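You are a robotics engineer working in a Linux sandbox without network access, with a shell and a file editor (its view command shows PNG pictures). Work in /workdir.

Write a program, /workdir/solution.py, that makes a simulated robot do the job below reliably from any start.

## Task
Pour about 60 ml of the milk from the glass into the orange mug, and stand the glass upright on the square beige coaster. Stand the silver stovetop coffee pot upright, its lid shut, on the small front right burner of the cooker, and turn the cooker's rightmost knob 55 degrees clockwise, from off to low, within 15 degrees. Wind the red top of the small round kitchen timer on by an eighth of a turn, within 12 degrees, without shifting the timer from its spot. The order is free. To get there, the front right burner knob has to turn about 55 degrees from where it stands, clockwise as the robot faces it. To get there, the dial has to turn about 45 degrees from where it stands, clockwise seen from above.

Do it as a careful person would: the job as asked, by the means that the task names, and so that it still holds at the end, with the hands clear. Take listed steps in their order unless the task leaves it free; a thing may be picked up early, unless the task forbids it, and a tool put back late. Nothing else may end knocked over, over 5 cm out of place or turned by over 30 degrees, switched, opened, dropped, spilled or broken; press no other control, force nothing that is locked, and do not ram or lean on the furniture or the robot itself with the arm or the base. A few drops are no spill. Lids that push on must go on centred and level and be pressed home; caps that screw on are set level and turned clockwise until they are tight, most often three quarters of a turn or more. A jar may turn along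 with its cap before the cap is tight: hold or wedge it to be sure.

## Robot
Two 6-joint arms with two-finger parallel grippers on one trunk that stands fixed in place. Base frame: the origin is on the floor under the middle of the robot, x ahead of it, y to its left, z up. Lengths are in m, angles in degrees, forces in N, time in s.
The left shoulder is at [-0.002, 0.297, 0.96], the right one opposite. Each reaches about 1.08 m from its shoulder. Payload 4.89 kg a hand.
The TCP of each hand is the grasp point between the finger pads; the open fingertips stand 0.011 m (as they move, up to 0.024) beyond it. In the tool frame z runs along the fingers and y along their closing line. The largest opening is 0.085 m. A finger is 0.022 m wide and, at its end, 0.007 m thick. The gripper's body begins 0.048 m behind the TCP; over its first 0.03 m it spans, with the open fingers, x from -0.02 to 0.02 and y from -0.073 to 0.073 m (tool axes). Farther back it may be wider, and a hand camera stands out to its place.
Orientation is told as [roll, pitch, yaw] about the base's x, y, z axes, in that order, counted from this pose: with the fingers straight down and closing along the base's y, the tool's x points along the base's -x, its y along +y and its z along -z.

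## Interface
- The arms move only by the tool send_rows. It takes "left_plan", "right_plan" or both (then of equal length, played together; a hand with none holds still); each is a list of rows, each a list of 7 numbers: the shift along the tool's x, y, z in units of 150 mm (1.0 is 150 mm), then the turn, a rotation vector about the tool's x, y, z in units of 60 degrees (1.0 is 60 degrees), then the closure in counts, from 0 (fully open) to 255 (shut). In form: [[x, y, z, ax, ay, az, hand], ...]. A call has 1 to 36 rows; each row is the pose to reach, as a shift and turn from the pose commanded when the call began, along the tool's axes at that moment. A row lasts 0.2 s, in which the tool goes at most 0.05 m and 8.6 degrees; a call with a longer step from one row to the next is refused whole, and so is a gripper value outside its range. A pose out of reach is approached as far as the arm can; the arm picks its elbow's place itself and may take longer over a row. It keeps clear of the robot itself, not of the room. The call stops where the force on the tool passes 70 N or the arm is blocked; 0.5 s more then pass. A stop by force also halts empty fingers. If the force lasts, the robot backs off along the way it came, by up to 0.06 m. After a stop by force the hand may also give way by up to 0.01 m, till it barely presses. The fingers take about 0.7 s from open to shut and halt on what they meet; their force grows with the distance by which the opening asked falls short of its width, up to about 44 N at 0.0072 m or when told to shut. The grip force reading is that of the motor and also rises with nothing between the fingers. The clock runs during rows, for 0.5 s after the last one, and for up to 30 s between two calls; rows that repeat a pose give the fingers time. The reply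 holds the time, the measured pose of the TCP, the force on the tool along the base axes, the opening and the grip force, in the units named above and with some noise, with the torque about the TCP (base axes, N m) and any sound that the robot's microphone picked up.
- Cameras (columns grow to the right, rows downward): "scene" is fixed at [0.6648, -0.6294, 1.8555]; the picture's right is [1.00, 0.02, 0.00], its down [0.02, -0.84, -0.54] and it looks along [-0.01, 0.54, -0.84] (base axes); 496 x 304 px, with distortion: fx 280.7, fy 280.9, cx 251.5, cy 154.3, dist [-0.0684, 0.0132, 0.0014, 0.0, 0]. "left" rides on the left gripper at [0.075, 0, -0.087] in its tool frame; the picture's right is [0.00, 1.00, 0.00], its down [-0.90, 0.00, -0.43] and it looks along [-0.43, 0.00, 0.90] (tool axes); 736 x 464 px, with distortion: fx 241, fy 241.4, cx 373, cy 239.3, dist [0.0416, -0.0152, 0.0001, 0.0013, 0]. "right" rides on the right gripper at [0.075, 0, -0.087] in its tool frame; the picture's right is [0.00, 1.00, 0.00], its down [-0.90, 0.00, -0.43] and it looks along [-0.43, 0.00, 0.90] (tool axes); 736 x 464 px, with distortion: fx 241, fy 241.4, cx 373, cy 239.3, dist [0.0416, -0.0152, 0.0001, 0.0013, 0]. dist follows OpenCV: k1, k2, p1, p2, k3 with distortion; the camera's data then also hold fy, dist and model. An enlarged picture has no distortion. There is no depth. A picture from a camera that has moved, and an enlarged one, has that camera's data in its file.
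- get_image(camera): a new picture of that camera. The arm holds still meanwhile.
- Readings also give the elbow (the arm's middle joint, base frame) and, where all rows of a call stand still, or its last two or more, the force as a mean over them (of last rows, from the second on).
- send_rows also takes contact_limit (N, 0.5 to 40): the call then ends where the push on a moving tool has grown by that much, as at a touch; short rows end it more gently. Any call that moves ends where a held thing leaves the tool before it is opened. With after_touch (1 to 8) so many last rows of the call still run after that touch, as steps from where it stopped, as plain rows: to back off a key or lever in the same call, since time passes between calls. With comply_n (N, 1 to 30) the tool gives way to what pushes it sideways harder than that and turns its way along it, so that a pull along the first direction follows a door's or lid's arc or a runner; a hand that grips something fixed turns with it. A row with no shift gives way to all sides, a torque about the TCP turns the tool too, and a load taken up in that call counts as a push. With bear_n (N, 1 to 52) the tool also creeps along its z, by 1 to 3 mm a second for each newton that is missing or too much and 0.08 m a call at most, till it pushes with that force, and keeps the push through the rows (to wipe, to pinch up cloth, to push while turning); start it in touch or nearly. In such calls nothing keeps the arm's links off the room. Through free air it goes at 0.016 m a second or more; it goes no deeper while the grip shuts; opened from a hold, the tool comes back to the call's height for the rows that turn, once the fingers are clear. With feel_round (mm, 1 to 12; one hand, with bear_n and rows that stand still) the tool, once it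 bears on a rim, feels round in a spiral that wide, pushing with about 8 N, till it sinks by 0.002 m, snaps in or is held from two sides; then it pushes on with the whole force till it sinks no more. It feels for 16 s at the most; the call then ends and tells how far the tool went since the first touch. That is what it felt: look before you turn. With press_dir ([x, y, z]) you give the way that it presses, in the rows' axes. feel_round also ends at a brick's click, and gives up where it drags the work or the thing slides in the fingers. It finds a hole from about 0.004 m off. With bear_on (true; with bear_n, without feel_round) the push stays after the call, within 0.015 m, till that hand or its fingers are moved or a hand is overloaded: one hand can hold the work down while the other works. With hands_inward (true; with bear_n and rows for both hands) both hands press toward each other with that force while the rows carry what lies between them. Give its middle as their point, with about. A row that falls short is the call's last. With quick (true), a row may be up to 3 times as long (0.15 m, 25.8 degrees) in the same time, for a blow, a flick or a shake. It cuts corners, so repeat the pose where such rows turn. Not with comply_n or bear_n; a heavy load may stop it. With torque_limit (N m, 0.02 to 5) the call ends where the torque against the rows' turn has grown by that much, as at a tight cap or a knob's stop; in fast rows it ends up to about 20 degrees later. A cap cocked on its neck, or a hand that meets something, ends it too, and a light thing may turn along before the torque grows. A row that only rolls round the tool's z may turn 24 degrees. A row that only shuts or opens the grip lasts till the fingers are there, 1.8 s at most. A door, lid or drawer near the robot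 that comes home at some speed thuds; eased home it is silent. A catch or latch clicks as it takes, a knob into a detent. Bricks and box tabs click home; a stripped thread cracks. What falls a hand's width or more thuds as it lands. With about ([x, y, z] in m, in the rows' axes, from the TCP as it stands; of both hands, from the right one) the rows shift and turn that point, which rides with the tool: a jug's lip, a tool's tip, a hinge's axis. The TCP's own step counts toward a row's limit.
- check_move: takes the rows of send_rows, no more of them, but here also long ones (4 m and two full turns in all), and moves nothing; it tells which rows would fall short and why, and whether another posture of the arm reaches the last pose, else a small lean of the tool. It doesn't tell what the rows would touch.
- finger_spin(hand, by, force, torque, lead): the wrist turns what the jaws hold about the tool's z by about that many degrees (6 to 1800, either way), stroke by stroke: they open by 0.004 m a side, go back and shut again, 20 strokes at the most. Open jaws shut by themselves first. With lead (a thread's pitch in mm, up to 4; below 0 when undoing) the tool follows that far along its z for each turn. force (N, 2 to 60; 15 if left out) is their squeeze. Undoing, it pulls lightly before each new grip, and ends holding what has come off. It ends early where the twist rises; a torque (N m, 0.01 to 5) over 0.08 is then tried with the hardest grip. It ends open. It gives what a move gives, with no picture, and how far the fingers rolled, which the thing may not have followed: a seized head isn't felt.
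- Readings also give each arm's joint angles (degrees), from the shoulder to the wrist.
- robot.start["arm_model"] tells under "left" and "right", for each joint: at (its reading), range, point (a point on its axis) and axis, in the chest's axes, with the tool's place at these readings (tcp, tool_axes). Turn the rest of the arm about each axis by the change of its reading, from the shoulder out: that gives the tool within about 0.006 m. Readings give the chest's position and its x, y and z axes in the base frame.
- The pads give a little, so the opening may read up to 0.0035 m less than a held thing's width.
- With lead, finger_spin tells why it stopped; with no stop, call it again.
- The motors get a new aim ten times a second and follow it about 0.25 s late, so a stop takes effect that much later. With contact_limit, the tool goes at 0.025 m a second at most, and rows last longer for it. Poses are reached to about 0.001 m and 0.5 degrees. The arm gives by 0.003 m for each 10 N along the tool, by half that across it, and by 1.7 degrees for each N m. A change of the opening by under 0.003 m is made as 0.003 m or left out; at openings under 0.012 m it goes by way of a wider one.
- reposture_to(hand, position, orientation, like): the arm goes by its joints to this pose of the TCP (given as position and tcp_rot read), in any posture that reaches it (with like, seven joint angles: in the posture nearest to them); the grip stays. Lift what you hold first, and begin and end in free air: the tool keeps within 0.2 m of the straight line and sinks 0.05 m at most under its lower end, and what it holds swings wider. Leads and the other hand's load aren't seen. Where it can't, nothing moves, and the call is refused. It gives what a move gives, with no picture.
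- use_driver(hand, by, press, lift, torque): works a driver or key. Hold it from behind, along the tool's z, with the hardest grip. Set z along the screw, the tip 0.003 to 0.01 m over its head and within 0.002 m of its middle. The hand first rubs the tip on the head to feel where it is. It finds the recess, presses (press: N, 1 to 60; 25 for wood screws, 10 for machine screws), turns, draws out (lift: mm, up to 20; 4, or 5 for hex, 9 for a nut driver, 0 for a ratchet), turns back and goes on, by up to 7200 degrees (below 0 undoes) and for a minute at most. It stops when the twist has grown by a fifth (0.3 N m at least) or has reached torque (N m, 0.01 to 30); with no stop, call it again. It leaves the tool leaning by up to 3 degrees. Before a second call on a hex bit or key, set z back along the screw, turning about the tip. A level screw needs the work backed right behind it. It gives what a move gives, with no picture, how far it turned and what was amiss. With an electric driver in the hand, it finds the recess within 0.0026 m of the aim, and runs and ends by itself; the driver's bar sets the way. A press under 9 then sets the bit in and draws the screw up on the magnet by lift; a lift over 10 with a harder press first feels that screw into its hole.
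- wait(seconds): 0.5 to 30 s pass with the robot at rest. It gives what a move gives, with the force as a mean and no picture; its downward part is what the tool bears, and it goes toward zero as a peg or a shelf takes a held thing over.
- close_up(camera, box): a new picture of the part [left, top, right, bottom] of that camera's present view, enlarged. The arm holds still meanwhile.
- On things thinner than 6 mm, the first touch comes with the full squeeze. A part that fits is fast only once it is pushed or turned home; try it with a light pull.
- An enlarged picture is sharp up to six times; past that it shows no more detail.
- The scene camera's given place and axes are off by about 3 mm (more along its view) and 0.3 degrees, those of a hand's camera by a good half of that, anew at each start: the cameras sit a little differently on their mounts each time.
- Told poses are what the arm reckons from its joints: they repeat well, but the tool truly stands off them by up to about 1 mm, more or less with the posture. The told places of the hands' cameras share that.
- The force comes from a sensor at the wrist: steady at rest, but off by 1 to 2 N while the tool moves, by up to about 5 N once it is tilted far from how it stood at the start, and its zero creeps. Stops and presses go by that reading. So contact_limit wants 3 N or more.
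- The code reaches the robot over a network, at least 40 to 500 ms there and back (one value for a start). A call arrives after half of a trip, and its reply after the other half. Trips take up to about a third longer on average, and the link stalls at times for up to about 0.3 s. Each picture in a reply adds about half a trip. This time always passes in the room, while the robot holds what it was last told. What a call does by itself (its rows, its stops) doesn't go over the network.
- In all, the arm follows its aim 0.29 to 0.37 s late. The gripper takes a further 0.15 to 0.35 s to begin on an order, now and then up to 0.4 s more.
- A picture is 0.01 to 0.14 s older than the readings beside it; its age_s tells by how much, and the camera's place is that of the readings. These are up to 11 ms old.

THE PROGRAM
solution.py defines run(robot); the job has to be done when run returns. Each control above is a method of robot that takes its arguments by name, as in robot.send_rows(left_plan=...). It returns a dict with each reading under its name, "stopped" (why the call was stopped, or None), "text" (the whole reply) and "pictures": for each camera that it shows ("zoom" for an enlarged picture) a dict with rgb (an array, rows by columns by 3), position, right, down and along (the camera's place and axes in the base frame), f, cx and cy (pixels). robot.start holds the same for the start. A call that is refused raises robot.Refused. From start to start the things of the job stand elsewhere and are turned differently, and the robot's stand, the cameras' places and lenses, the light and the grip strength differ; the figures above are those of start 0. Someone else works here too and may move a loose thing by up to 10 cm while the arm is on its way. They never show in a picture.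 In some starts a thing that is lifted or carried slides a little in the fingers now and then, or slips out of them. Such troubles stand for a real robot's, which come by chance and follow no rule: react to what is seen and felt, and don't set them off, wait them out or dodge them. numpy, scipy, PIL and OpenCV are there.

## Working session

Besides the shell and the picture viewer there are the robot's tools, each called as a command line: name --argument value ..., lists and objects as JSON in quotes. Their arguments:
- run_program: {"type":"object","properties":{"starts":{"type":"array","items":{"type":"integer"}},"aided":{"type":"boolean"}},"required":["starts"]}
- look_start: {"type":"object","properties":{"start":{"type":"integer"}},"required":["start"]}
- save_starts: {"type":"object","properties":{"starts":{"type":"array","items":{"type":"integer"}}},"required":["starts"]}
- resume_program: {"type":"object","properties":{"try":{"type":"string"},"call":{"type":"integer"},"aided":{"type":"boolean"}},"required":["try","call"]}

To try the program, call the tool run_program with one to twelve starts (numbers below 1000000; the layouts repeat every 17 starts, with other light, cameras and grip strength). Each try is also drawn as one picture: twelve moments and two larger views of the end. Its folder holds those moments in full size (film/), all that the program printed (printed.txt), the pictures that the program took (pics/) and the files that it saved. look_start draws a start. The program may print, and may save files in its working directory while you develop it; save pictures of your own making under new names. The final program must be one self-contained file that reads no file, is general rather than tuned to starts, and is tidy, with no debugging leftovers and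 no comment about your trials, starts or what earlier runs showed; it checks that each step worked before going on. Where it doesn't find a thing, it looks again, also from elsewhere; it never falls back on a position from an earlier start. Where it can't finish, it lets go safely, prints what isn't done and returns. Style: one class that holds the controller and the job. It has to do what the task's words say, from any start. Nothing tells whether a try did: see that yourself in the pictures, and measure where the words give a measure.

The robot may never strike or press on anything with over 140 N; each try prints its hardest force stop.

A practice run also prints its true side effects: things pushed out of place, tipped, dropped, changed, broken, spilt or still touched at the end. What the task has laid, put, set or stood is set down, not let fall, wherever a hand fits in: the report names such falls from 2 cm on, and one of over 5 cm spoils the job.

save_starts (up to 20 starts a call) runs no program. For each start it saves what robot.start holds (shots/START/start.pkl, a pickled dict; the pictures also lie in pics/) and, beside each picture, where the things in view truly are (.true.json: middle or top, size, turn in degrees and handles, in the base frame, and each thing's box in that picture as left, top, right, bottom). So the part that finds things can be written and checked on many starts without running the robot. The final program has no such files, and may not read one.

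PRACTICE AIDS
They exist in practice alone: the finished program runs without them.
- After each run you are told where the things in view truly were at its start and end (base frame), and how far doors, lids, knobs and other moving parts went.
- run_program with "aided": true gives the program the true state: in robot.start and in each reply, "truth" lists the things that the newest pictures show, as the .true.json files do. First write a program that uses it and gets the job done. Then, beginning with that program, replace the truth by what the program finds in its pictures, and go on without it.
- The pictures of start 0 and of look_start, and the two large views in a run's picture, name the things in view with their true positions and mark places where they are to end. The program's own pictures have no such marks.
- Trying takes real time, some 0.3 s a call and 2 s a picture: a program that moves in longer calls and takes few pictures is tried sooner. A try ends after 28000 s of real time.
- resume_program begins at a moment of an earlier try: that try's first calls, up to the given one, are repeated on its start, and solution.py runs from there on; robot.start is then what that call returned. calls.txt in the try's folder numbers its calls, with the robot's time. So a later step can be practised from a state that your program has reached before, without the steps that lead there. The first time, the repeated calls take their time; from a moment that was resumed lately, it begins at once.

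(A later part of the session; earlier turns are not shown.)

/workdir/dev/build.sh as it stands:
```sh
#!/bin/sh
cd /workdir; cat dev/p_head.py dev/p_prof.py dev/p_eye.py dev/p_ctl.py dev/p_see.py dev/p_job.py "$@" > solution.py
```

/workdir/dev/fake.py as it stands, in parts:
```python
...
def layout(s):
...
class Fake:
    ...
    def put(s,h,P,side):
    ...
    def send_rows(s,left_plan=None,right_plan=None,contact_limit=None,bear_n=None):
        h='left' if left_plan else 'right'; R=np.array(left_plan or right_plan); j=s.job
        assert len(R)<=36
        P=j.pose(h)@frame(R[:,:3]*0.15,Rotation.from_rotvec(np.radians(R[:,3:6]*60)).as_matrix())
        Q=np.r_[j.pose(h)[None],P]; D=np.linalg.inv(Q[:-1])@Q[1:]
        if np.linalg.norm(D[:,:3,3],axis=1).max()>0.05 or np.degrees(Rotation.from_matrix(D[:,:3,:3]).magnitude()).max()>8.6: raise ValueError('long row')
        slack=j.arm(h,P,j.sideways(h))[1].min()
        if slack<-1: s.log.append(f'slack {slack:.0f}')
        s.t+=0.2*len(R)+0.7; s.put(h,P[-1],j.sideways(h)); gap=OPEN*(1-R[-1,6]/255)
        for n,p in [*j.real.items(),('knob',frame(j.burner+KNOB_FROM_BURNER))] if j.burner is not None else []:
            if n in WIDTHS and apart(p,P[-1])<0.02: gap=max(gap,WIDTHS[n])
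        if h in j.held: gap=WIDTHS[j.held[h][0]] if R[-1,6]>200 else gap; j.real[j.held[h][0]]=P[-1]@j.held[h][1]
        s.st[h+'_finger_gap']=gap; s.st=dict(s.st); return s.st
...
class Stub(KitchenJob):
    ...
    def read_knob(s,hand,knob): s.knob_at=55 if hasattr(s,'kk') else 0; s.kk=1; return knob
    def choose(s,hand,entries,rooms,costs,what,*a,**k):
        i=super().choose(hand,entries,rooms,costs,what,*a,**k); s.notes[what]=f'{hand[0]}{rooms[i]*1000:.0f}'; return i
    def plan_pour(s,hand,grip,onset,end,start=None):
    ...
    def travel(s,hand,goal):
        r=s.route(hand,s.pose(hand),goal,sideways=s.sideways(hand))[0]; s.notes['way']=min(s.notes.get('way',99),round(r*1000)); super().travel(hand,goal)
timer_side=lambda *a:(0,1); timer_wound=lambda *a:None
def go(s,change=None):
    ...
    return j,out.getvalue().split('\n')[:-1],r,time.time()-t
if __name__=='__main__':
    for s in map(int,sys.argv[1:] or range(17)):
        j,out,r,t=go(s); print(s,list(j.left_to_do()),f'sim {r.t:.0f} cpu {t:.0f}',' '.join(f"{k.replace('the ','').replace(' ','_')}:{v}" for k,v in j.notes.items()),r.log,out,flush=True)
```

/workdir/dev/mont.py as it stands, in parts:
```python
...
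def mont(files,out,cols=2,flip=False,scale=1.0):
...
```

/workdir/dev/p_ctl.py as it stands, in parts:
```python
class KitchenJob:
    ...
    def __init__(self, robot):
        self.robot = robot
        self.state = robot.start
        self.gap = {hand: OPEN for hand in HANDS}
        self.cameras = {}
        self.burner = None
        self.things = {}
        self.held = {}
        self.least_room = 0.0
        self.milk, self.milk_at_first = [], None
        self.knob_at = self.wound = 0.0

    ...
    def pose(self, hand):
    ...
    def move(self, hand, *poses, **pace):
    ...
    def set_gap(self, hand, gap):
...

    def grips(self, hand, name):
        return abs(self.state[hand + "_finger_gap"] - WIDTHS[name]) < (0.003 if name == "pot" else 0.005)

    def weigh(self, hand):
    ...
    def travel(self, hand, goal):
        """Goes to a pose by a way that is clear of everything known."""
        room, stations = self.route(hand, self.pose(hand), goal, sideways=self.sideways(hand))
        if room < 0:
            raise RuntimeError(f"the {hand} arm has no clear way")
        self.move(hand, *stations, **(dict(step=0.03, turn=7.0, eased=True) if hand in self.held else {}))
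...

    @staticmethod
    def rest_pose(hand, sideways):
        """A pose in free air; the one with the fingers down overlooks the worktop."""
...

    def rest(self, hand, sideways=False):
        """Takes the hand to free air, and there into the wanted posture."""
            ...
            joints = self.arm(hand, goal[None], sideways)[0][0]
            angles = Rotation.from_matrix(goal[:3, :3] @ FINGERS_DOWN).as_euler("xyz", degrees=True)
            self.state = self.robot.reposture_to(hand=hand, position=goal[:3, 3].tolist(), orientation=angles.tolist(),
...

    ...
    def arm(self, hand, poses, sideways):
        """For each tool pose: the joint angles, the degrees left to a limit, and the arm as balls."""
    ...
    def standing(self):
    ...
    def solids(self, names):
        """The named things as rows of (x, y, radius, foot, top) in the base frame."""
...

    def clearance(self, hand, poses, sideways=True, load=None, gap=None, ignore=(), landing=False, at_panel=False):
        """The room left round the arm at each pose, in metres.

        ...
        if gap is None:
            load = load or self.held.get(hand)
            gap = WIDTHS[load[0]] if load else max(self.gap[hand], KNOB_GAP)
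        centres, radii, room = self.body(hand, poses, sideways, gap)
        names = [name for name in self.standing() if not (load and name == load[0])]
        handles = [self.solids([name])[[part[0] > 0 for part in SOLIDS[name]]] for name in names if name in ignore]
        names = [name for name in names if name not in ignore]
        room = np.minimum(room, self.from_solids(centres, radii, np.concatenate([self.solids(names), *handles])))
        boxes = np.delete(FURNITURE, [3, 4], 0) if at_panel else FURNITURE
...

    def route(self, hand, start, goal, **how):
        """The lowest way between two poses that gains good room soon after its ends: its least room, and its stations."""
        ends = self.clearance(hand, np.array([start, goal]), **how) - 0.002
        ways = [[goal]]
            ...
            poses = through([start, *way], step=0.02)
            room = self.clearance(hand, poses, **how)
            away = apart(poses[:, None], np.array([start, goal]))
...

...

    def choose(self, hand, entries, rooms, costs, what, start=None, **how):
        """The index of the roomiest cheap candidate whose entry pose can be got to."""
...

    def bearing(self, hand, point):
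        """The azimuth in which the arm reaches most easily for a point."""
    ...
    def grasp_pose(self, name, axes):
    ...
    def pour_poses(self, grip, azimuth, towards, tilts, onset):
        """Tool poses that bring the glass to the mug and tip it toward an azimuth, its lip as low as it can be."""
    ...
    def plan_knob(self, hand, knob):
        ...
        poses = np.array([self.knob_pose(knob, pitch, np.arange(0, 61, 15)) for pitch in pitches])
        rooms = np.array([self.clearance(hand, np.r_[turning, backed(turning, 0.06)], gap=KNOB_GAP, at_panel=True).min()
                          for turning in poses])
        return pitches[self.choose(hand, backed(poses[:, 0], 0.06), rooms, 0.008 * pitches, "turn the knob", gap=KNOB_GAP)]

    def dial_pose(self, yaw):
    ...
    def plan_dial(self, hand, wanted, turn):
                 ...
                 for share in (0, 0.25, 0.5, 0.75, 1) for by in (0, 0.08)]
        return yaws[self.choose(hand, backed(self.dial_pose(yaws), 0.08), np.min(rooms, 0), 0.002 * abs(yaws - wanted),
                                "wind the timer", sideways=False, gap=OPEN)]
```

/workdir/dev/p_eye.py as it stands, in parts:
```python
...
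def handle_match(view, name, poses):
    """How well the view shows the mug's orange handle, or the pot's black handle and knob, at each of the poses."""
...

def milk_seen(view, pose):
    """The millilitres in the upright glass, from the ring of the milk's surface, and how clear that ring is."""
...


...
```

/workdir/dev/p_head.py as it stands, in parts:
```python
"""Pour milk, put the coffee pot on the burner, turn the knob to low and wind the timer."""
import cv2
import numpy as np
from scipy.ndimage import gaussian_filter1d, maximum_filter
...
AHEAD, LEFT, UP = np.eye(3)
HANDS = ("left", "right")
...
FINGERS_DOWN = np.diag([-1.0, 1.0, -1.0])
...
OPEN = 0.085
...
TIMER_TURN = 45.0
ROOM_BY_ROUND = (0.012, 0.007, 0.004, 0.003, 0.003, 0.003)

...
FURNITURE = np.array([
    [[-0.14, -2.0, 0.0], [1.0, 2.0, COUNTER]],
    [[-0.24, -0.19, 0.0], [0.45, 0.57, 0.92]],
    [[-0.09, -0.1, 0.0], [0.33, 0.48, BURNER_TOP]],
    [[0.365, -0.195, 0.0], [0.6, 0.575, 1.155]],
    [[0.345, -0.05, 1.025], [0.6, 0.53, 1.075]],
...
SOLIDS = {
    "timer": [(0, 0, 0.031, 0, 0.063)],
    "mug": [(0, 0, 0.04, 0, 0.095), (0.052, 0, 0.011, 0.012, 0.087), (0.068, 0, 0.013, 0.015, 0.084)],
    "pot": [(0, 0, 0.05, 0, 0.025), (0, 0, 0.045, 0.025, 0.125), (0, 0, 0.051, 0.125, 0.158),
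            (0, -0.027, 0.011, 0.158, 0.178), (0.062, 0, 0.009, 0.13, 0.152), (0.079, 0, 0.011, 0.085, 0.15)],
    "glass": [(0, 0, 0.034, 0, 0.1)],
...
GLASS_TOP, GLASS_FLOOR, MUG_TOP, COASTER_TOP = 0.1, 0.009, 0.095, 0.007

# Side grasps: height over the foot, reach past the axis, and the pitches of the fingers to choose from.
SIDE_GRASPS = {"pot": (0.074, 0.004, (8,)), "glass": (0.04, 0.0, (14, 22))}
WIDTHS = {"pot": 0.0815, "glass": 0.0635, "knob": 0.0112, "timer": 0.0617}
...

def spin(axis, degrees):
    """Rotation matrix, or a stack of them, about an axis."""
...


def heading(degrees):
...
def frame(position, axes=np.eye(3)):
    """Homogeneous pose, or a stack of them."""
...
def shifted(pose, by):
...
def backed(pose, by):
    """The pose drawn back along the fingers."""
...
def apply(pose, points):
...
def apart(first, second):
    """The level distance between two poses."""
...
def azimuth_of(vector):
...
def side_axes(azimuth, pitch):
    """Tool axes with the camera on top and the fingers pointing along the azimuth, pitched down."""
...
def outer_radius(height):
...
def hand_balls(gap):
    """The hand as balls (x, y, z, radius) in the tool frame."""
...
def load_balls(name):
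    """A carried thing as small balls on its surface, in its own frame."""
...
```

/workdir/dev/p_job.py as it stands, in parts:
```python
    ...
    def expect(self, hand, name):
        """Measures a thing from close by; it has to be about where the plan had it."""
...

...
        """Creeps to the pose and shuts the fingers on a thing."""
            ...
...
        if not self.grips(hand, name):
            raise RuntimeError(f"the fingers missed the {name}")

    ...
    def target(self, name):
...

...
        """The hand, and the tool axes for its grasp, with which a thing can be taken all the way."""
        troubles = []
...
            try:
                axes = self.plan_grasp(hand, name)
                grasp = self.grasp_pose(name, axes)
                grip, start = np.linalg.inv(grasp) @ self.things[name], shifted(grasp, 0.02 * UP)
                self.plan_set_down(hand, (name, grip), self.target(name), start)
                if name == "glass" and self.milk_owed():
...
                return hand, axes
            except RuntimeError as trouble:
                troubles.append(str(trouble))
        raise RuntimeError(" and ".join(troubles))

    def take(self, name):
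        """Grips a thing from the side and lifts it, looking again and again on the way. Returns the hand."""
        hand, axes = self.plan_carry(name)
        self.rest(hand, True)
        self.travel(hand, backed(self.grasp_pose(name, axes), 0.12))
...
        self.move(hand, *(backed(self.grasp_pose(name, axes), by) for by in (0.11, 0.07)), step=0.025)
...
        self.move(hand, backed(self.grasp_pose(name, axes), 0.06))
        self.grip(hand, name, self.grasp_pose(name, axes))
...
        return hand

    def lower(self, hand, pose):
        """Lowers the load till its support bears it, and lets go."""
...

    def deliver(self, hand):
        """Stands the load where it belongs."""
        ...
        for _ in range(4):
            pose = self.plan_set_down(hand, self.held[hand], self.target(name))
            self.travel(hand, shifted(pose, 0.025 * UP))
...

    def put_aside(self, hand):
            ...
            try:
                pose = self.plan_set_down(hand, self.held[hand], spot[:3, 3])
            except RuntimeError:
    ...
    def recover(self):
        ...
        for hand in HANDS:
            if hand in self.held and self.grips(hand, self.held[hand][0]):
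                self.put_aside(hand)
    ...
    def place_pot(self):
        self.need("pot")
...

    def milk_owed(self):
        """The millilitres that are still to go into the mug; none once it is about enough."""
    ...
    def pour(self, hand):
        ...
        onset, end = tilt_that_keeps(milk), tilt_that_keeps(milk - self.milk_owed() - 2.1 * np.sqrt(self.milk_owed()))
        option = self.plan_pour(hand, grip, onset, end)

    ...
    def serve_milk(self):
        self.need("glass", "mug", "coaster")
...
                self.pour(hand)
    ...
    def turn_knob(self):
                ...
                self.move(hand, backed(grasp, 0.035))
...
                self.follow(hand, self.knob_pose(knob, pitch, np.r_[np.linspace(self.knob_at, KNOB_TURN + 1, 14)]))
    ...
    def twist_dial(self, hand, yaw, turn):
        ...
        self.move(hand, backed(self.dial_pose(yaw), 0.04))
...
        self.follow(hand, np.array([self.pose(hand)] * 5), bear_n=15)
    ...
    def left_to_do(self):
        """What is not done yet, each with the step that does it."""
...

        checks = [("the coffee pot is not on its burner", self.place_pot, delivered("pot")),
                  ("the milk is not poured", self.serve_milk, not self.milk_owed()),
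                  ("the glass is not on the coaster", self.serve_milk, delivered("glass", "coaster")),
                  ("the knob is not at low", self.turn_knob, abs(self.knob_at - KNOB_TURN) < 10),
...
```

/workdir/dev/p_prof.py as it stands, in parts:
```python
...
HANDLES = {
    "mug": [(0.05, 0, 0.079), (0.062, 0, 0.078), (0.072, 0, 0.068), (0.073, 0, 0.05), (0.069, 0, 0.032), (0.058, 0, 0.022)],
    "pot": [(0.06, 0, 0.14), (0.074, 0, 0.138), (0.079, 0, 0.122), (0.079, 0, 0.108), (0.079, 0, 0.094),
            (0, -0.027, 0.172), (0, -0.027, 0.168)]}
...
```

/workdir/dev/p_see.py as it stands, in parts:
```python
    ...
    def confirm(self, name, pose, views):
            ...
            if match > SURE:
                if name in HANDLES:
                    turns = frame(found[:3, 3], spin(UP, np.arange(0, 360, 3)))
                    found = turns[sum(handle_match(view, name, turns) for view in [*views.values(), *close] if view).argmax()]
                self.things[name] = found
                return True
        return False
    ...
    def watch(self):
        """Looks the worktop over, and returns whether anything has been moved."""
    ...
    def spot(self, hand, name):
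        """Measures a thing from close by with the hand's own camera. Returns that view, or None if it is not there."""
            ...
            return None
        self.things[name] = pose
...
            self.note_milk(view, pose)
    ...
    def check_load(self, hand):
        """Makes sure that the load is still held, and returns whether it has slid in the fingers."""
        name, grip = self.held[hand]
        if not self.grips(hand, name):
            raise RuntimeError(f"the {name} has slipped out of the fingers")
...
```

```bash
cd /workdir; python3 dev/fake.py 3 4 5 6 7 8 9 10 11 12 13 14 15 16 2>&1 | cut -c1-330; cat > /tmp/t4.py <<'E'
exec(open('/workdir/dev/fake.py').read().split("if __name__")[0])
s=int(sys.argv[1]); pitch=float(sys.argv[2])
d,th,B=layout(s); r=Fake(d); j=Stub(r); r.job=j; j.state=r.st; j.things=dict(th); j.burner=B; del j.things['pot']
r.put('left',j.rest_pose('left',False),False); r.put('right',j.rest_pose('right',True),True)
grip=np.linalg.inv(frame(UP*0.04,side_axes(0,pitch))); easy=j.bearing('right',th['mug'][:3,3]); print(B,th['mug'][:3,3],azimuth_of(th['mug'][:3,0]),easy)
print('     '+''.join(f'{g:>14}' for g in (-90,-70,-50,-30,30,50,70,90)))
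for t in range(-50,51,10):
    row=''
    for g in (-90,-70,-50,-30,30,50,70,90):
        P,l=j.pour_poses(grip,easy+t,easy+t+g,np.linspace(0,72,8),52)
        c=j.clearance('right',P,load=('glass',grip),ignore=['mug']); sl=j.arm('right',P,True)[1]
        row+=f' {c.min()*1000:4.0f}@{c.argmin()} s{sl.min():3.0f} {l*1000:2.0f}'
    print(f'{t:4}',row)
E
python3 /tmp/t4.py 0 14
```

```text
3 [] sim 136 cpu 2 take_glass:r19 set_down_glass:r21 pour:r51 gamma:60 lift 13 way:19 take_pot:l8 set_down_pot:l31 turn_knob:l61 wind_timer:r46 [] ['Trouble: the left arm has no room to take the pot and the right arm has no room to take the pot.']
4 [] sim 141 cpu 2 take_pot:l31 set_down_pot:l31 way:12 take_glass:r19 set_down_glass:r24 pour:r12 gamma:-70 lift 13 turn_knob:l29 wind_timer:r40 [] []
5 [] sim 158 cpu 2 way:24 take_pot:l17 set_down_pot:l31 take_glass:r19 set_down_glass:r24 pour:r38 gamma:-60 lift 13 turn_knob:l30 wind_timer:r46 [] []
<string>:415: UserWarning: Gimbal lock detected. Setting third angle to zero since it is not possible to uniquely determine all angles.
6 [] sim 151 cpu 2 way:19 take_pot:l31 set_down_pot:l31 take_glass:r19 set_down_glass:r24 pour:r36 gamma:80 lift 38 turn_knob:l19 wind_timer:r46 [] []
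7 [] sim 149 cpu 2 way:25 take_pot:l31 set_down_pot:l31 take_glass:r19 set_down_glass:r24 pour:r49 gamma:70 lift 13 turn_knob:l29 wind_timer:r40 [] []
8 [] sim 153 cpu 2 way:17 take_pot:r17 set_down_pot:r31 take_glass:r19 set_down_glass:r24 pour:r25 gamma:70 lift 13 turn_knob:l29 wind_timer:r46 [] []
9 ['the coffee pot is not on its burner', 'the milk is not poured', 'the glass is not on the coaster'] sim 48 cpu 1 turn_knob:l44 way:44 wind_timer:r39 [] ['Trouble: the left arm has no room to take the pot and the right arm has no room to take the pot.', 'Trouble: the right arm has no room to take the glass and the left arm has
10 [] sim 147 cpu 2 way:24 take_pot:l17 set_down_pot:l31 take_glass:r19 set_down_glass:r24 pour:r51 gamma:60 lift 13 turn_knob:l43 wind_timer:r46 [] []
11 [] sim 153 cpu 2 way:22 take_pot:l29 set_down_pot:l31 take_glass:r19 set_down_glass:r24 pour:r27 gamma:70 lift 13 turn_knob:l29 wind_timer:l44 [] []
12 [] sim 151 cpu 2 way:25 take_pot:l18 set_down_pot:l31 take_glass:r19 set_down_glass:r24 pour:r52 gamma:-70 lift 13 turn_knob:l29 wind_timer:r46 [] []
13 [] sim 156 cpu 3 way:22 take_pot:l31 set_down_pot:l31 take_glass:r17 set_down_glass:r24 pour:r15 gamma:-90 lift 50 turn_knob:l22 wind_timer:r46 [] []
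14 [] sim 149 cpu 2 way:23 take_pot:l31 set_down_pot:l31 take_glass:r19 set_down_glass:r24 pour:r49 gamma:60 lift 13 turn_knob:l29 wind_timer:r46 [] []
15 [] sim 158 cpu 3 way:16 take_glass:r19 set_down_glass:r24 take_pot:l10 set_down_pot:l31 pour:r41 gamma:-60 lift 13 turn_knob:l29 wind_timer:r44 [] ['Trouble: the left arm has no room to take the pot and the right arm has no room to take the pot.', 'Trouble: the right arm has no room to pour and the left arm has no room to tak
16 [] sim 151 cpu 2 way:24 take_glass:r19 set_down_glass:r24 pour:r52 gamma:70 lift 13 take_pot:r6 set_down_pot:r31 turn_knob:l29 wind_timer:r38 [] ['Trouble: the left arm has no room to take the pot and the right arm has no room to take the pot.', 'Trouble: the left arm has no room to take the pot and the right arm has no room 
[0.645 0.28  0.928] [ 0.974 -0.065  0.91 ] -154.0 21.211702110968034
                -90           -70           -50           -30            30            50            70            90
 -50   -45@0 s -8 51  -20@0 s -8 13  -16@0 s -8 13  -22@5 s-11 13  -22@3 s-11 18  -16@3 s -8 33  -25@6 s-12 34  -16@2 s -8 51
 -40   -26@0 s -8 51  -16@0 s -8 13  -16@0 s -8 13  -21@6 s-11 13  -16@2 s -8 26  -17@4 s -9 32  -16@3 s -8 32  -16@4 s -8 51
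 -30   -16@0 s -8 51  -16@0 s -8 13  -16@0 s -8 13  -19@5 s-10 13  -24@4 s-12 33  -19@5 s -9 33  -16@4 s -8 34    6@6 s 10 51
 -20   -16@0 s -8 51  -16@0 s -8 13  -16@2 s -8 13  -21@5 s-10 13  -18@4 s -9 32  -19@6 s-10 31  -16@4 s -8 35    6@7 s 21 51
 -10   -16@0 s -8 51  -16@4 s -8 13  -16@3 s -8 13  -25@5 s-13 13  -22@5 s-11 27  -17@7 s -9 21  -16@5 s -8 33    6@7 s 24 51
   0    19@4 s 15 51  -16@5 s -8 17  -24@7 s-12 16  -18@5 s -9 23  -24@5 s-12 26  -16@4 s -8 19  -16@5 s -8 29   10@7 s 14 51
  10     9@7 s 23 51  -16@4 s -8 29  -23@6 s-12 19  -22@4 s-11 26  -22@5 s-11 23  -16@3 s -8 16  -16@4 s -8 16  -16@0 s -8 51
  20     6@7 s 19 51  -16@4 s -8 34  -23@5 s-11 22  -17@4 s -9 27  -20@5 s-10 13  -16@2 s -8 13  -16@0 s -8 13  -24@0 s -8 51
  30    -1@4 s -1 51  -24@7 s-12 35  -22@4 s-11 31  -24@3 s-12 32  -22@5 s-11 13  -16@0 s -8 13  -16@0 s -8 13  -44@0 s -8 51
  40   -16@3 s -8 51  -17@4 s -9 34  -19@3 s -9 33  -28@7 s-12 33  -24@5 s-12 13  -16@0 s -8 13  -29@0 s -8 13  -61@0 s -8 51
  50   -17@7 s -9 51  -17@2 s -8 32  -29@7 s -9 32  -51@7 s-10 26  -24@2 s-12 13  -18@0 s -8 13  -56@0 s -8 13  -80@0 s -8 51
```

```bash
cd /workdir; python3 /tmp/t4.py 2 14; cat > /tmp/t5.py <<'E'
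exec(open('/workdir/dev/fake.py').read().split("if __name__")[0])
sys.path.insert(0,'/workdir/dev'); from mont import mont
ims=[]
for s in map(int,sys.argv[1:]):
    d,th,B=layout(s); r=Fake(d); j=Stub(r); r.job=j; j.state=r.st; j.things=dict(th); j.burner=B
    for h in HANDS: r.put(h,j.rest_pose(h,False),False)
    im=np.full((520,640,3),255,np.uint8); U=lambda x,y:(int((0.35-y)*700),int((1.12-x)*700))
    for lo,hi in FURNITURE[[0,1,3,5]]+B*[1,1,0]: cv2.rectangle(im,U(*lo[:2]),U(*hi[:2]),(150,150,150),1)
    for n in th:
        for x,y,rad,a,b in j.solids([n]): cv2.circle(im,U(x,y),int(rad*700),(0,0,0),1)
        cv2.putText(im,n,U(*th[n][:2,3]),0,0.4,(255,0,0))
    for n in ('pot','glass'):
        for h,col,k in (('left',(0,160,0),0.075),('right',(0,0,255),0.09)):
            for t in np.arange(-85,86,5.):
                az=j.bearing(h,th[n][:3,3])+t; g=j.grasp_pose(n,side_axes(az,SIDE_GRASPS[n][2][0]))
                c=min(j.clearance(h,backed(g,by)[None],gap=OPEN,ignore=[n])[0] for by in (0,0.025,0.05,0.08,0.12))
                if c>-0.01: cv2.circle(im,U(*(th[n][:3,3]-k*heading(az))[:2]),max(int(c*300),1),col if c>0 else (200,200,0),-1)
    cv2.putText(im,str(s),(5,20),0,0.7,(0,0,0)); ims.append(im)
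mont(ims,'/tmp/m.png',3)
E
python3 /tmp/t5.py 9 16 3 15 8 4
```

```text
[0.595 0.28  0.928] [ 0.725 -0.208  0.91 ] -119.0 17.675123358478743
                -90           -70           -50           -30            30            50            70            90
 -50   -10@0 s 15 51  -17@0 s 12 13  -22@0 s 10 13  -24@0 s  4 13  -23@5 s-12 13  -17@6 s -8 13   -4@7 s  4 24    6@7 s  8 51
 -40    13@0 s 25 51    5@0 s 22 13    0@0 s 20 13   -1@0 s  4 13  -15@6 s -7 13  -20@7 s-10 13    6@6 s 13 33    6@7 s 21 51
 -30    19@7 s 35 51   32@0 s 32 13   29@0 s 31 13   -5@0 s  2 13  -18@6 s -9 13   -1@7 s -1 19    6@5 s 22 37    6@6 s 35 51
 -20    25@7 s 46 51   33@0 s 44 13    1@0 s 28 13  -23@0 s -2 13  -19@7 s-10 13   10@6 s 12 27    6@5 s 34 37    6@6 s 50 51
 -10    34@7 s 58 51   11@0 s 44 13   -8@0 s 22 13  -13@7 s -7 13  -17@7 s -8 18    6@6 s 21 33    6@6 s 47 33    6@6 s 54 51
   0    33@0 s 47 51   -5@0 s 31 13   -8@0 s 13 13  -25@7 s-12 13   -5@7 s -2 27    6@5 s 27 33    6@5 s 39 32    6@7 s 42 51
  10    15@0 s 32 51   -5@0 s 20 13   -2@0 s  2 13  -12@6 s -6 13    4@7 s  2 33    6@5 s 25 33    6@5 s 27 35    6@6 s 30 51
  20    11@0 s 17 51    4@0 s 11 13  -21@7 s-11 13  -24@6 s-12 13    6@7 s  5 31    6@3 s 14 31    6@5 s 17 35    6@7 s 20 51
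  30     8@7 s  4 51   -1@0 s  4 13  -23@6 s-12 13  -17@5 s -8 13    6@6 s  4 26    6@6 s  6 19    6@6 s  8 33    6@7 s 12 51
  40   -16@7 s -8 51  -19@6 s -9 19  -22@5 s-11 17  -18@4 s -9 25   -3@0 s -1 26   -1@0 s -0 18    3@0 s  2 27    9@0 s  5 51
  50   -19@7 s-10 51  -20@4 s-10 30  -20@3 s-10 19  -25@3 s-13 26  -19@0 s -9 21  -24@0 s-12 15  -16@0 s -8 13   -6@0 s -3 51
```

View /tmp/m.png

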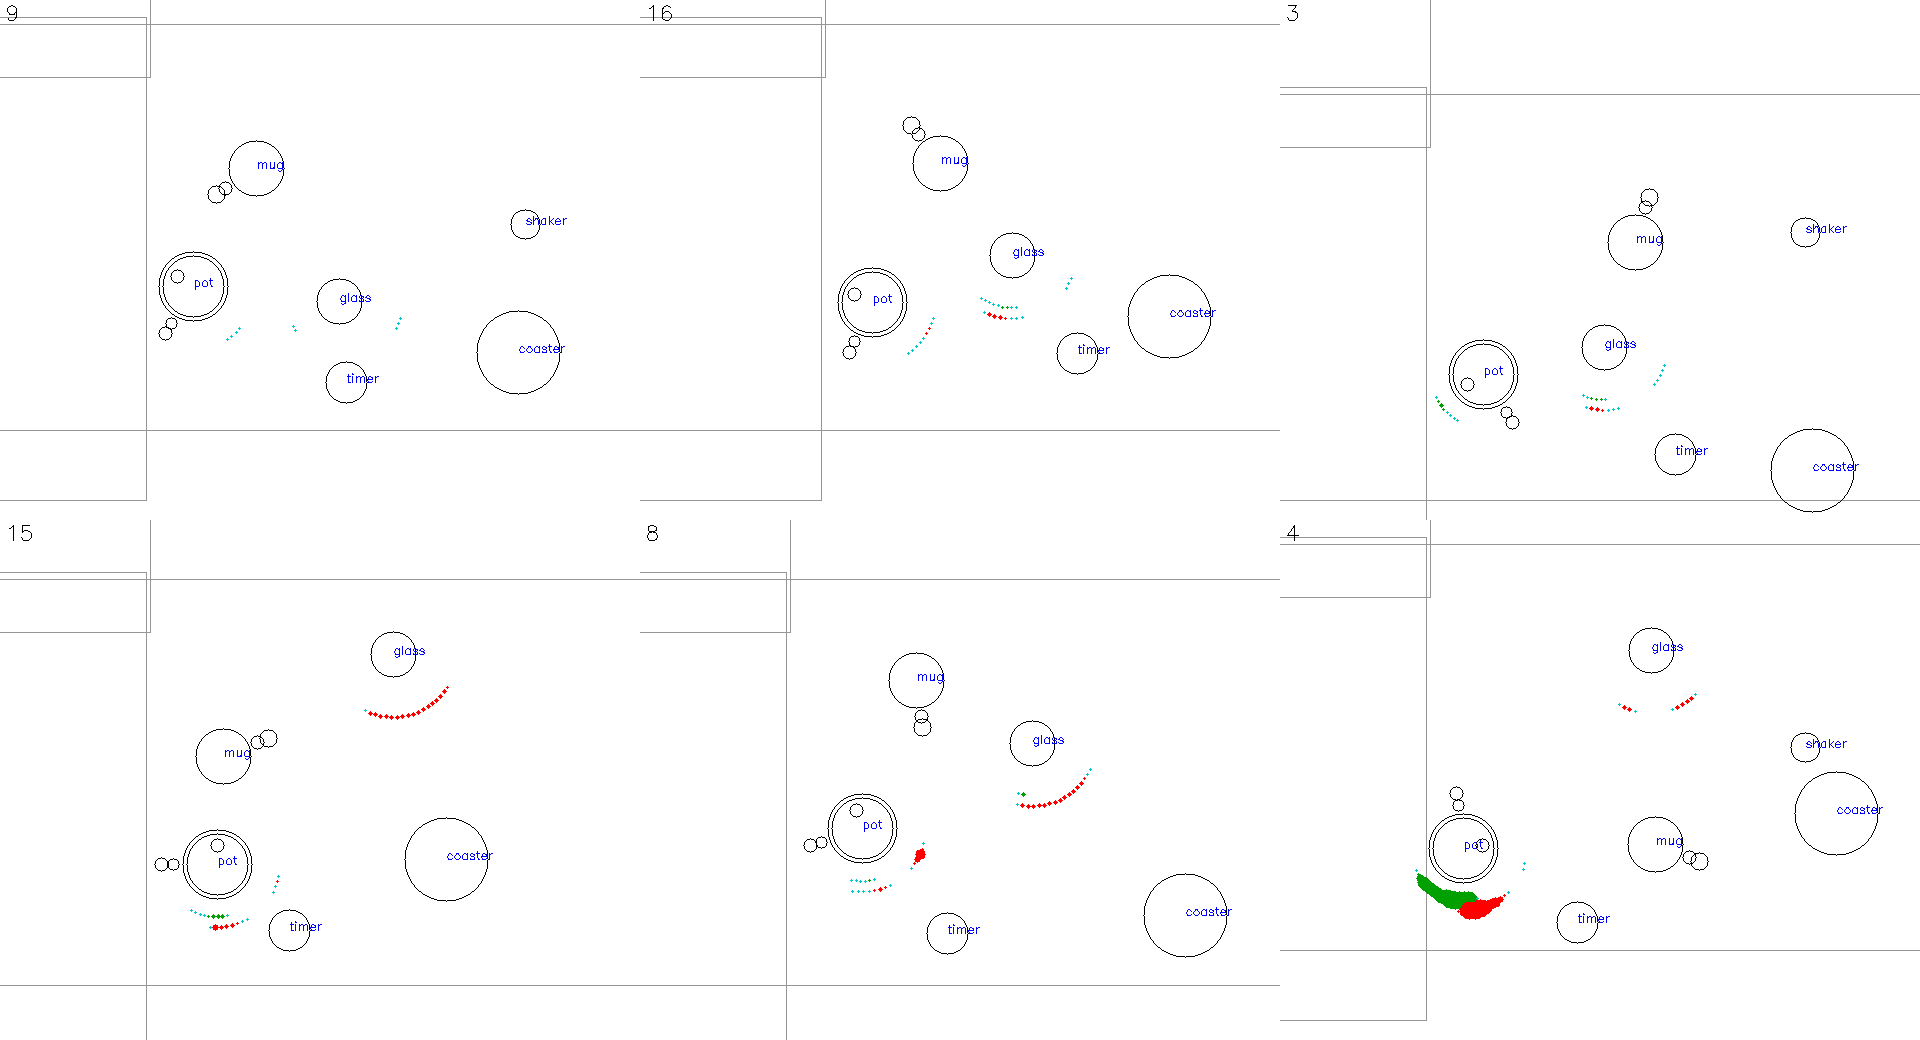

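```bash
cd /workdir; python3 - <<'E'
s=open('dev/p_head.py').read()
a=s.index('# Side grasps:'); b=s.index('def spin(')
s=s[:a]+'''# Grasps, best first: height of the TCP, its distance from the axis, pitch of the fingers, and the width gripped.
# A pitch of 90 stands for the grasp of the pot's handle from above.
GRASPS = {"pot": [(0.074, -0.004, 8, 0.0815), (0.126, 0.079, 90, 0.016)],
          "glass": [(0.04, 0.0, 14, 0.0635), (0.046, 0.003, 24, 0.064), (0.068, 0.003, 33, 0.0655)]}
DIAL_GRIP, DIAL_WIDTH, KNOB_GAP, KNOB_WIDTH = 0.058, 0.0617, 0.035, 0.0112


'''+s[b:]
open('dev/p_head.py','w').write(s)

s=open('dev/p_ctl.py').read()
s=s.replace('''    def grips(self, hand, name):
        return abs(self.state[hand + "_finger_gap"] - WIDTHS[name]) < (0.003 if name == "pot" else 0.005)
''','''    def grips(self, hand):
        """Whether the fingers are shut on something as wide as was expected."""
        return abs(self.state[hand + "_finger_gap"] - self.width[hand]) < 0.005
''')
s=s.replace('''        self.cameras = {}
''','''        self.width = {hand: OPEN for hand in HANDS}
        self.cameras = {}
''')
s=s.replace('''            load = load or self.held.get(hand)
            gap = WIDTHS[load[0]] if load else max(self.gap[hand], KNOB_GAP)
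''','''            gap = self.state[hand + "_finger_gap"] if hand in self.held or not load else 0.07
            load = load or self.held.get(hand)
''')
s=s.replace("def clearance(self, hand, poses, sideways=True,","def clearance(self, hand, poses, sideways,")
s=s.replace('''    def route(self, hand, start, goal, **how):''','''    def route(self, hand, start, goal, sideways, **how):''')
s=s.replace("ends = self.clearance(hand, np.array([start, goal]), **how)","ends = self.clearance(hand, np.array([start, goal]), sideways, **how)")
s=s.replace("room = self.clearance(hand, poses, **how)","room = self.clearance(hand, poses, sideways, **how)")
s=s.replace("goal, sideways=self.sideways(hand))","goal, self.sideways(hand))")
a=s.index('    def choose('); b=s.index('    @staticmethod\n    def knob_pose')
s=s[:a]+'''    def choose(self, hand, sideways, entries, rooms, costs, what, start=None, **how):
        """The index of the roomiest cheap candidate whose entry pose can be got to."""
        if start is None:
            start = self.pose(hand) if self.sideways(hand) == sideways else self.rest_pose(hand, sideways)
        order = np.argsort(np.exp(-np.clip(rooms, -0.05, 1) / 0.012) + costs)
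        for index in order[rooms[order] > self.least_room][:10]:
            if self.route(hand, start, entries[index], sideways, **how)[0] > 0.002:
                return index
        raise RuntimeError(f"there is no room to {what}")

    def bearing(self, hand, point):
        """The azimuth in which the arm reaches most easily for a point."""
        return azimuth_of(point - self.robot.start["arm_model"][hand]["point"][0])

    def plan_grasp(self, hand, name, height, out, pitch):
        """The best tool pose for a kind of grasp, in the thing's own frame."""
        thing, sideways = self.things[name], pitch < 90
        if sideways:
            turns = np.arange(-85, 86, 5.0)
            azimuths = self.bearing(hand, thing[:3, 3]) - azimuth_of(thing[:3, 0]) + turns
            grasps = frame(height * UP - out * heading(azimuths), side_axes(azimuths, pitch))
        else:
            turns, grasps = np.zeros(1), frame([[out, 0, height]], spin(UP, 180) @ FINGERS_DOWN)
        rooms = [self.clearance(hand, backed(thing @ grasps, by), sideways, gap=OPEN, ignore=[name])
                 for by in (0, 0.025, 0.05, 0.08, 0.12)]
        return grasps[self.choose(hand, sideways, backed(thing @ grasps, 0.12), np.min(rooms, 0), 0.0015 * abs(turns),
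                                  f"take the {name}", gap=OPEN)]

    def plan_set_down(self, hand, sideways, load, spot, start):
        """The best tool pose for standing the load on a spot."""
        poses = frame(spot, spin(UP, np.arange(0, 360, 5.0))) @ np.linalg.inv(load[1])
        off = abs((azimuth_of(poses[:, :3, 1]) + (90 if sideways else -90) - self.bearing(hand, spot) + 180) % 360 - 180)
        poses, off = poses[off < 95], off[off < 95]
        rooms = [self.clearance(hand, shifted(poses, UP * by), sideways, load, landing=True) for by in (0, 0.03)]
        rooms += [self.clearance(hand, backed(poses, by), sideways, gap=OPEN, ignore=[load[0]]) for by in (0, 0.06, 0.12)]
        return poses[self.choose(hand, sideways, shifted(poses, UP * 0.025), np.min(rooms, 0), 0.0015 * off,
                                 f"set down the {load[0]}", start, load=load)]

    def pour_poses(self, grip, azimuth, towards, tilts, onset):
        """Tool poses that bring the glass to the mug and tip it toward an azimuth, its lip as low as it can be.

        Also returns how far the lip has to be raised at the onset of the flow for glass and hand to clear everything.
        """
        way, held, steps = heading(towards), np.linalg.inv(grip), np.arange(0, 101, 2.5)
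        upright = spin(UP, azimuth - azimuth_of(held[:3, 2]))
        lip = upright.T @ way * outer_radius(GLASS_TOP) + UP * GLASS_TOP

        def poses(spots, angles):
            axes = spin(np.cross(UP, way), angles) @ upright
            return frame(spots - axes @ lip, axes) @ held

        short = LIP_SHORT + 0.1 * np.clip(1 - steps / (onset - 12), 0, 1)
        aside = LIP_ASIDE * np.sin(np.radians(towards - azimuth)) ** 7 * np.cross(UP, way)
        spots = self.things["mug"][:3, 3] + UP * (MUG_TOP + 0.012) - short[:, None] * way + aside
        glass = load_balls("glass")
        balls = np.r_[np.c_[apply(grip, glass[:, :3]), glass[:, 3]], hand_balls(0.064)]
        centres, lift = apply(poses(spots, steps), balls[:, :3]), 0.025 * (steps < 10)
        for name in set(self.standing()) - {"glass", "coaster"}:
            keep = balls[:, 3] + (0.006 if name == "mug" else 0.02)
            for x, y, radius, _, top in self.solids([name]):
                beside = np.maximum(np.hypot(centres[..., 0] - x, centres[..., 1] - y) - radius, 0)
                need = top + np.sqrt(np.maximum(keep ** 2 - beside ** 2, 0)) - centres[..., 2]
                lift = np.maximum(lift, np.where(beside < keep, need, 0).max(1))
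        lift = np.maximum.accumulate(lift[::-1])[::-1]
        spots = np.column_stack([np.interp(tilts, steps, column) for column in (spots + lift[:, None] * UP).T])
        return poses(spots, tilts), np.interp(onset, steps, lift)

    def plan_pour(self, hand, grip, onset, end, start):
        """The best tool azimuth and direction for pouring."""
        easy = self.bearing(hand, self.things["mug"][:3, 3])
        turns, sides = (grid.ravel() for grid in np.meshgrid(np.arange(-40, 41, 10.0), np.r_[40:91:10, -90:-39:10]))
        options = np.c_[easy + turns, easy + turns + sides]
        plans = [self.pour_poses(grip, *option, np.linspace(0, end, 8), onset) for option in options]
        poses, lifts = (np.array(part) for part in zip(*plans))
        rooms = self.clearance(hand, poses.reshape(-1, 4, 4), True, ("glass", grip), ignore=["mug"], handles=False)
        rooms = np.minimum(rooms.reshape(len(options), -1).min(1), 0.05 - lifts)
        costs = 0.001 * abs(turns) + 25 * lifts + 0.002 * abs(sides)
        return options[self.choose(hand, True, poses[:, 0], rooms, costs, "pour", start, load=("glass", grip))]

'''+s[b:]
s=s.replace("landing=False, at_panel=False):","handles=True, landing=False, at_panel=False):")
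s=s.replace('''        handles = [self.solids([name])[[part[0] > 0 for part in SOLIDS[name]]] for name in names if name in ignore]
''','''        parts = [self.solids([name])[[handles and part[0] > 0 for part in SOLIDS[name]]] for name in names if name in ignore]
''').replace("np.concatenate([self.solids(names), *handles])","np.concatenate([self.solids(names), *parts])")
s=s.replace("backed(turning, 0.06)], gap=KNOB_GAP","backed(turning, 0.06)], True, gap=KNOB_GAP")
s=s.replace("self.choose(hand, backed(poses[:, 0], 0.06)","self.choose(hand, True, backed(poses[:, 0], 0.06)")
s=s.replace("self.choose(hand, backed(self.dial_pose(yaws), 0.08)","self.choose(hand, False, backed(self.dial_pose(yaws), 0.08)").replace('"wind the timer", sideways=False, gap','"wind the timer", gap')
s=s.replace("Rotation.from_matrix(goal[:3, :3] @ FINGERS_DOWN).as_euler","Rotation.from_matrix(goal[:3, :3] @ FINGERS_DOWN).as_euler")
open('dev/p_ctl.py','w').write(s)

s=open('dev/p_head.py').read()
s=s.replace("ROOM_BY_ROUND =","LIP_SHORT, LIP_ASIDE = 0.016, 0.01\nROOM_BY_ROUND =")
open('dev/p_head.py','w').write(s)

s=open('dev/p_see.py').read()
s=s.replace("self.grips(hand, name)","self.grips(hand)")
s=s.replace('''                if name in HANDLES:
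                    turns = frame(found[:3, 3], spin(UP, np.arange(0, 360, 3)))
                    found = turns[sum(handle_match(view, name, turns) for view in [*views.values(), *close] if view).argmax()]
                self.things[name] = found
''','''                self.things[name] = with_handle(name, [*views.values(), *filter(None, close)], found, 180)
''')
s=s.replace('''        self.things[name] = pose
        if name == "glass":''','''        self.things[name] = with_handle(name, [view], pose, 15)
        if name == "glass":''')
open('dev/p_see.py','w').write(s)
s=open('dev/p_eye.py').read()
s=s.replace('''def milk_seen(''','''def with_handle(name, views, pose, reach):
    """The pose turned, by no more than the reach, to where the views show the thing's handle, if they do."""
    if name not in HANDLES:
        return pose
    turns = np.arange(-180, 180)
    poses = pose @ frame(np.zeros(3), spin(UP, turns))
    match = gaussian_filter1d(np.mean([handle_match(view, name, poses) for view in views], 0), 4, mode="wrap")
    return poses[match.argmax()] if abs(turns[match.argmax()]) <= reach else pose


def milk_seen(''')
open('dev/p_eye.py','w').write(s)

s=open('dev/p_job.py').read()
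s=s.replace('''    def grip(self, hand, name, pose):''','''    def grip(self, hand, name, pose, width):''')
s=s.replace('''        self.set_gap(hand, 0.0)
        if not self.grips(hand, name):''','''        self.width[hand] = width
        self.set_gap(hand, 0.0)
        if not self.grips(hand):''')
a=s.index('    def plan_carry('); b=s.index('    def lower(')
s=s[:a]+'''    def plan_carry(self, name):
        """The hand, its posture, the grasp and its width with which a thing can be taken to where it belongs.

        A grasp that cannot pour will do only if there is no other, and to move the glass to the coaster for a new one.
        """
        pouring = name == "glass" and self.milk_owed()
        for must_pour in (True, False) if pouring and not self.delivered(name) else (pouring,):
            for height, out, pitch, width in GRASPS[name]:
                for hand in HANDS[::1 if name == "pot" else -1]:
                    with suppress(RuntimeError):
                        grasp = self.plan_grasp(hand, name, height, out, pitch)
                        grip, start = np.linalg.inv(grasp), shifted(self.things[name] @ grasp, 0.02 * UP)
                        self.plan_set_down(hand, pitch < 90, (name, grip), self.target(name), start)
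                        if must_pour:
                            self.plan_pour(hand, grip, 48, 74, start)
                        return hand, pitch < 90, grasp, width, must_pour
        raise RuntimeError(f"there is no room to handle the {name}")

    def take(self, name, hand, sideways, grasp, width):
        """Grips a thing and lifts it, looking again and again on the way."""
        self.rest(hand, sideways)
        self.travel(hand, backed(self.things[name] @ grasp, 0.12))
        if self.watch():
            raise RuntimeError("something has been moved")
        self.expect(hand, name)
        self.move(hand, *(backed(self.things[name] @ grasp, by) for by in (0.11, 0.07)), step=0.025)
        self.expect(hand, name)
        self.move(hand, backed(self.things[name] @ grasp, 0.06))
        self.grip(hand, name, self.things[name] @ grasp, width)
        self.held[hand] = (name, np.linalg.inv(self.pose(hand)) @ self.things[name])
        self.move(hand, shifted(self.pose(hand), 0.02 * UP), step=0.02, eased=True)
        self.check_load(hand)

'''+s[b:]
s=s.replace("self.plan_set_down(hand, self.held[hand], self.target(name))","self.plan_set_down(hand, self.sideways(hand), self.held[hand], self.target(name), self.pose(hand))")
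s=s.replace("self.plan_set_down(hand, self.held[hand], spot[:3, 3])","self.plan_set_down(hand, self.sideways(hand), self.held[hand], spot[:3, 3], self.pose(hand))")
s=s.replace("self.grips(hand, self.held[hand][0])","self.grips(hand)")
s=s.replace('''        self.deliver(self.take("pot"))
''','''        hand, *grasp, _ = self.plan_carry("pot")
        self.take("pot", hand, *grasp)
        self.deliver(hand)
''')
s=s.replace('''        hand = self.take("glass")
        for _ in range(5):
            if self.milk_owed():''','''        hand, *grasp, can_pour = self.plan_carry("glass")
        self.take("glass", hand, *grasp)
        for _ in range(5):
            if can_pour and self.milk_owed():''')
s=s.replace("self.plan_pour(hand, grip, onset, end)","self.plan_pour(hand, grip, onset, end, self.pose(hand))")
s=s.replace('self.grip(hand, "knob", grasp)','self.grip(hand, "knob", grasp, KNOB_WIDTH)').replace('self.grip(hand, "timer", self.dial_pose(yaw))','self.grip(hand, "timer", self.dial_pose(yaw), DIAL_WIDTH)')
s=s.replace('''        def delivered(name, *needed):
            known = all(other in self.standing() for other in (name, *needed))
            return known and apart(self.things[name], frame(self.target(name))) < 0.014

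''','').replace('self.place_pot, delivered("pot")','self.place_pot, self.delivered("pot")').replace('delivered("glass", "coaster")','self.delivered("glass")')
s=s.replace('''    def plan_carry(''','''    def delivered(self, name):
        known = name in self.standing() and (name == "pot" or "coaster" in self.things)
        return known and apart(self.things[name], frame(self.target(name))) < 0.014

    def plan_carry(''')
open('dev/p_job.py','w').write(s)
s=open('dev/p_head.py').read()
s=s.replace('import cv2\n','from contextlib import suppress\n\nimport cv2\n')
open('dev/p_head.py','w').write(s)

s=open('dev/fake.py').read()
s=s.replace('''            if n in WIDTHS and apart(p,P[-1])<0.02: gap=max(gap,WIDTHS[n])
        if h in j.held: gap=WIDTHS[j.held[h][0]] if R[-1,6]>200 else gap; j.real''','''            if R[-1,6]>250: gap=j.width[h]
        if h in j.held: j.real''')
s=s.replace("def choose(s,hand,entries,rooms,costs,what,*a,**k):\n        i=super().choose(hand,entries,","def choose(s,hand,sw,entries,rooms,costs,what,*a,**k):\n        i=super().choose(hand,sw,entries,")
s=s.replace("goal,sideways=s.sideways(hand))","goal,s.sideways(hand))")
s=s.replace("timer_side=lambda","    def take(s,name,hand,sw,grasp,width): s.notes[name]=s.notes.get(name,'')+f'{hand[0]}{width*1000:.1f}/'; super().take(name,hand,sw,grasp,width)\nimport warnings; warnings.simplefilter('ignore')\ntimer_side=lambda")
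s=s.replace("r.log,out,flush","r.log,[o[9:] for o in out],flush")
open('dev/fake.py','w').write(s)
E
dev/build.sh; python3 dev/fake.py 2>&1 | cut -c1-360
```

```text
0 [] sim 190 cpu 3 way:24 take_pot:l26 set_down_pot:l32 pot:l81.5/ take_glass:r14 set_down_glass:r14 glass:r64.0/r63.5/ pour:r39 gamma:-90 lift 11 turn_knob:l29 wind_timer:r37 [] []
1 [] sim 150 cpu 1 way:23 take_pot:l16 set_down_pot:l32 pot:l81.5/ take_glass:r28 set_down_glass:r29 pour:r39 gamma:60 lift 11 glass:r64.0/ turn_knob:l35 wind_timer:r46 [] []
2 [] sim 155 cpu 1 way:24 take_pot:l32 set_down_pot:l32 pot:l81.5/ take_glass:r28 set_down_glass:r29 pour:r39 gamma:-80 lift 11 glass:r64.0/ turn_knob:l29 wind_timer:r46 [] []
3 [] sim 128 cpu 1 take_pot:l27 set_down_pot:l74 pot:l16.0/ way:23 take_glass:r28 set_down_glass:r22 pour:r39 gamma:-70 lift 11 glass:r64.0/ turn_knob:l29 wind_timer:r46 [] []
4 [] sim 142 cpu 2 take_pot:l32 set_down_pot:l32 pot:l81.5/ way:20 take_glass:r28 set_down_glass:r29 pour:r20 gamma:-50 lift 12 glass:r64.0/ turn_knob:l29 wind_timer:r40 [] []
5 [] sim 158 cpu 1 way:24 take_pot:l16 set_down_pot:l32 pot:l81.5/ take_glass:r28 set_down_glass:r29 pour:r34 gamma:-60 lift 11 glass:r64.0/ turn_knob:l30 wind_timer:r46 [] []
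6 [] sim 151 cpu 1 way:19 take_pot:l31 set_down_pot:l32 pot:l81.5/ take_glass:r28 set_down_glass:r29 pour:r38 gamma:80 lift 12 glass:r64.0/ turn_knob:l19 wind_timer:r46 [] []
7 [] sim 148 cpu 1 way:25 take_pot:l32 set_down_pot:l32 pot:l81.5/ take_glass:r28 set_down_glass:r29 pour:r38 gamma:70 lift 12 glass:r64.0/ turn_knob:l29 wind_timer:r40 [] []
8 [] sim 152 cpu 2 way:17 take_pot:r17 set_down_pot:r32 pot:r81.5/ take_glass:r28 set_down_glass:r29 pour:r38 gamma:70 lift 12 glass:r64.0/ turn_knob:l29 wind_timer:r46 [] []
9 [] sim 127 cpu 2 take_pot:l28 set_down_pot:l74 pot:l16.0/ way:25 take_glass:r22 set_down_glass:r50 pour:r27 gamma:80 lift 23 glass:r65.5/ turn_knob:l29 wind_timer:r42 [] []
10 [] sim 147 cpu 1 way:23 take_pot:l16 set_down_pot:l32 pot:l81.5/ take_glass:r28 set_down_glass:r29 pour:r38 gamma:60 lift 12 glass:r64.0/ turn_knob:l43 wind_timer:r46 [] []
11 [] sim 153 cpu 1 way:23 take_pot:l29 set_down_pot:l32 pot:l81.5/ take_glass:r28 set_down_glass:r29 pour:r38 gamma:70 lift 12 glass:r64.0/ turn_knob:l29 wind_timer:l44 [] []
12 [] sim 149 cpu 1 way:25 take_pot:l18 set_down_pot:l32 pot:l81.5/ take_glass:r28 set_down_glass:r29 pour:r39 gamma:70 lift 11 glass:r64.0/ turn_knob:l29 wind_timer:r46 [] []
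13 [] sim 187 cpu 2 way:22 take_pot:l32 set_down_pot:l32 pot:l81.5/ take_glass:r14 set_down_glass:r14 glass:r64.0/r63.5/ pour:r38 gamma:-80 lift 11 turn_knob:l22 wind_timer:r46 [] []
14 [] sim 149 cpu 1 way:23 take_pot:l32 set_down_pot:l32 pot:l81.5/ take_glass:r28 set_down_glass:r29 pour:r39 gamma:80 lift 11 glass:r64.0/ turn_knob:l29 wind_timer:r46 [] []
15 [] sim 149 cpu 3 way:19 take_pot:l27 set_down_pot:l74 pot:l16.0/ take_glass:r28 set_down_glass:r29 pour:r34 gamma:-60 lift 11 glass:r64.0/ turn_knob:l29 wind_timer:r44 [] []
16 [] sim 140 cpu 1 way:23 take_pot:l28 set_down_pot:l74 pot:l16.0/ take_glass:r28 set_down_glass:r29 pour:r39 gamma:70 lift 11 glass:r64.0/ turn_knob:l29 wind_timer:r38 [] []
```

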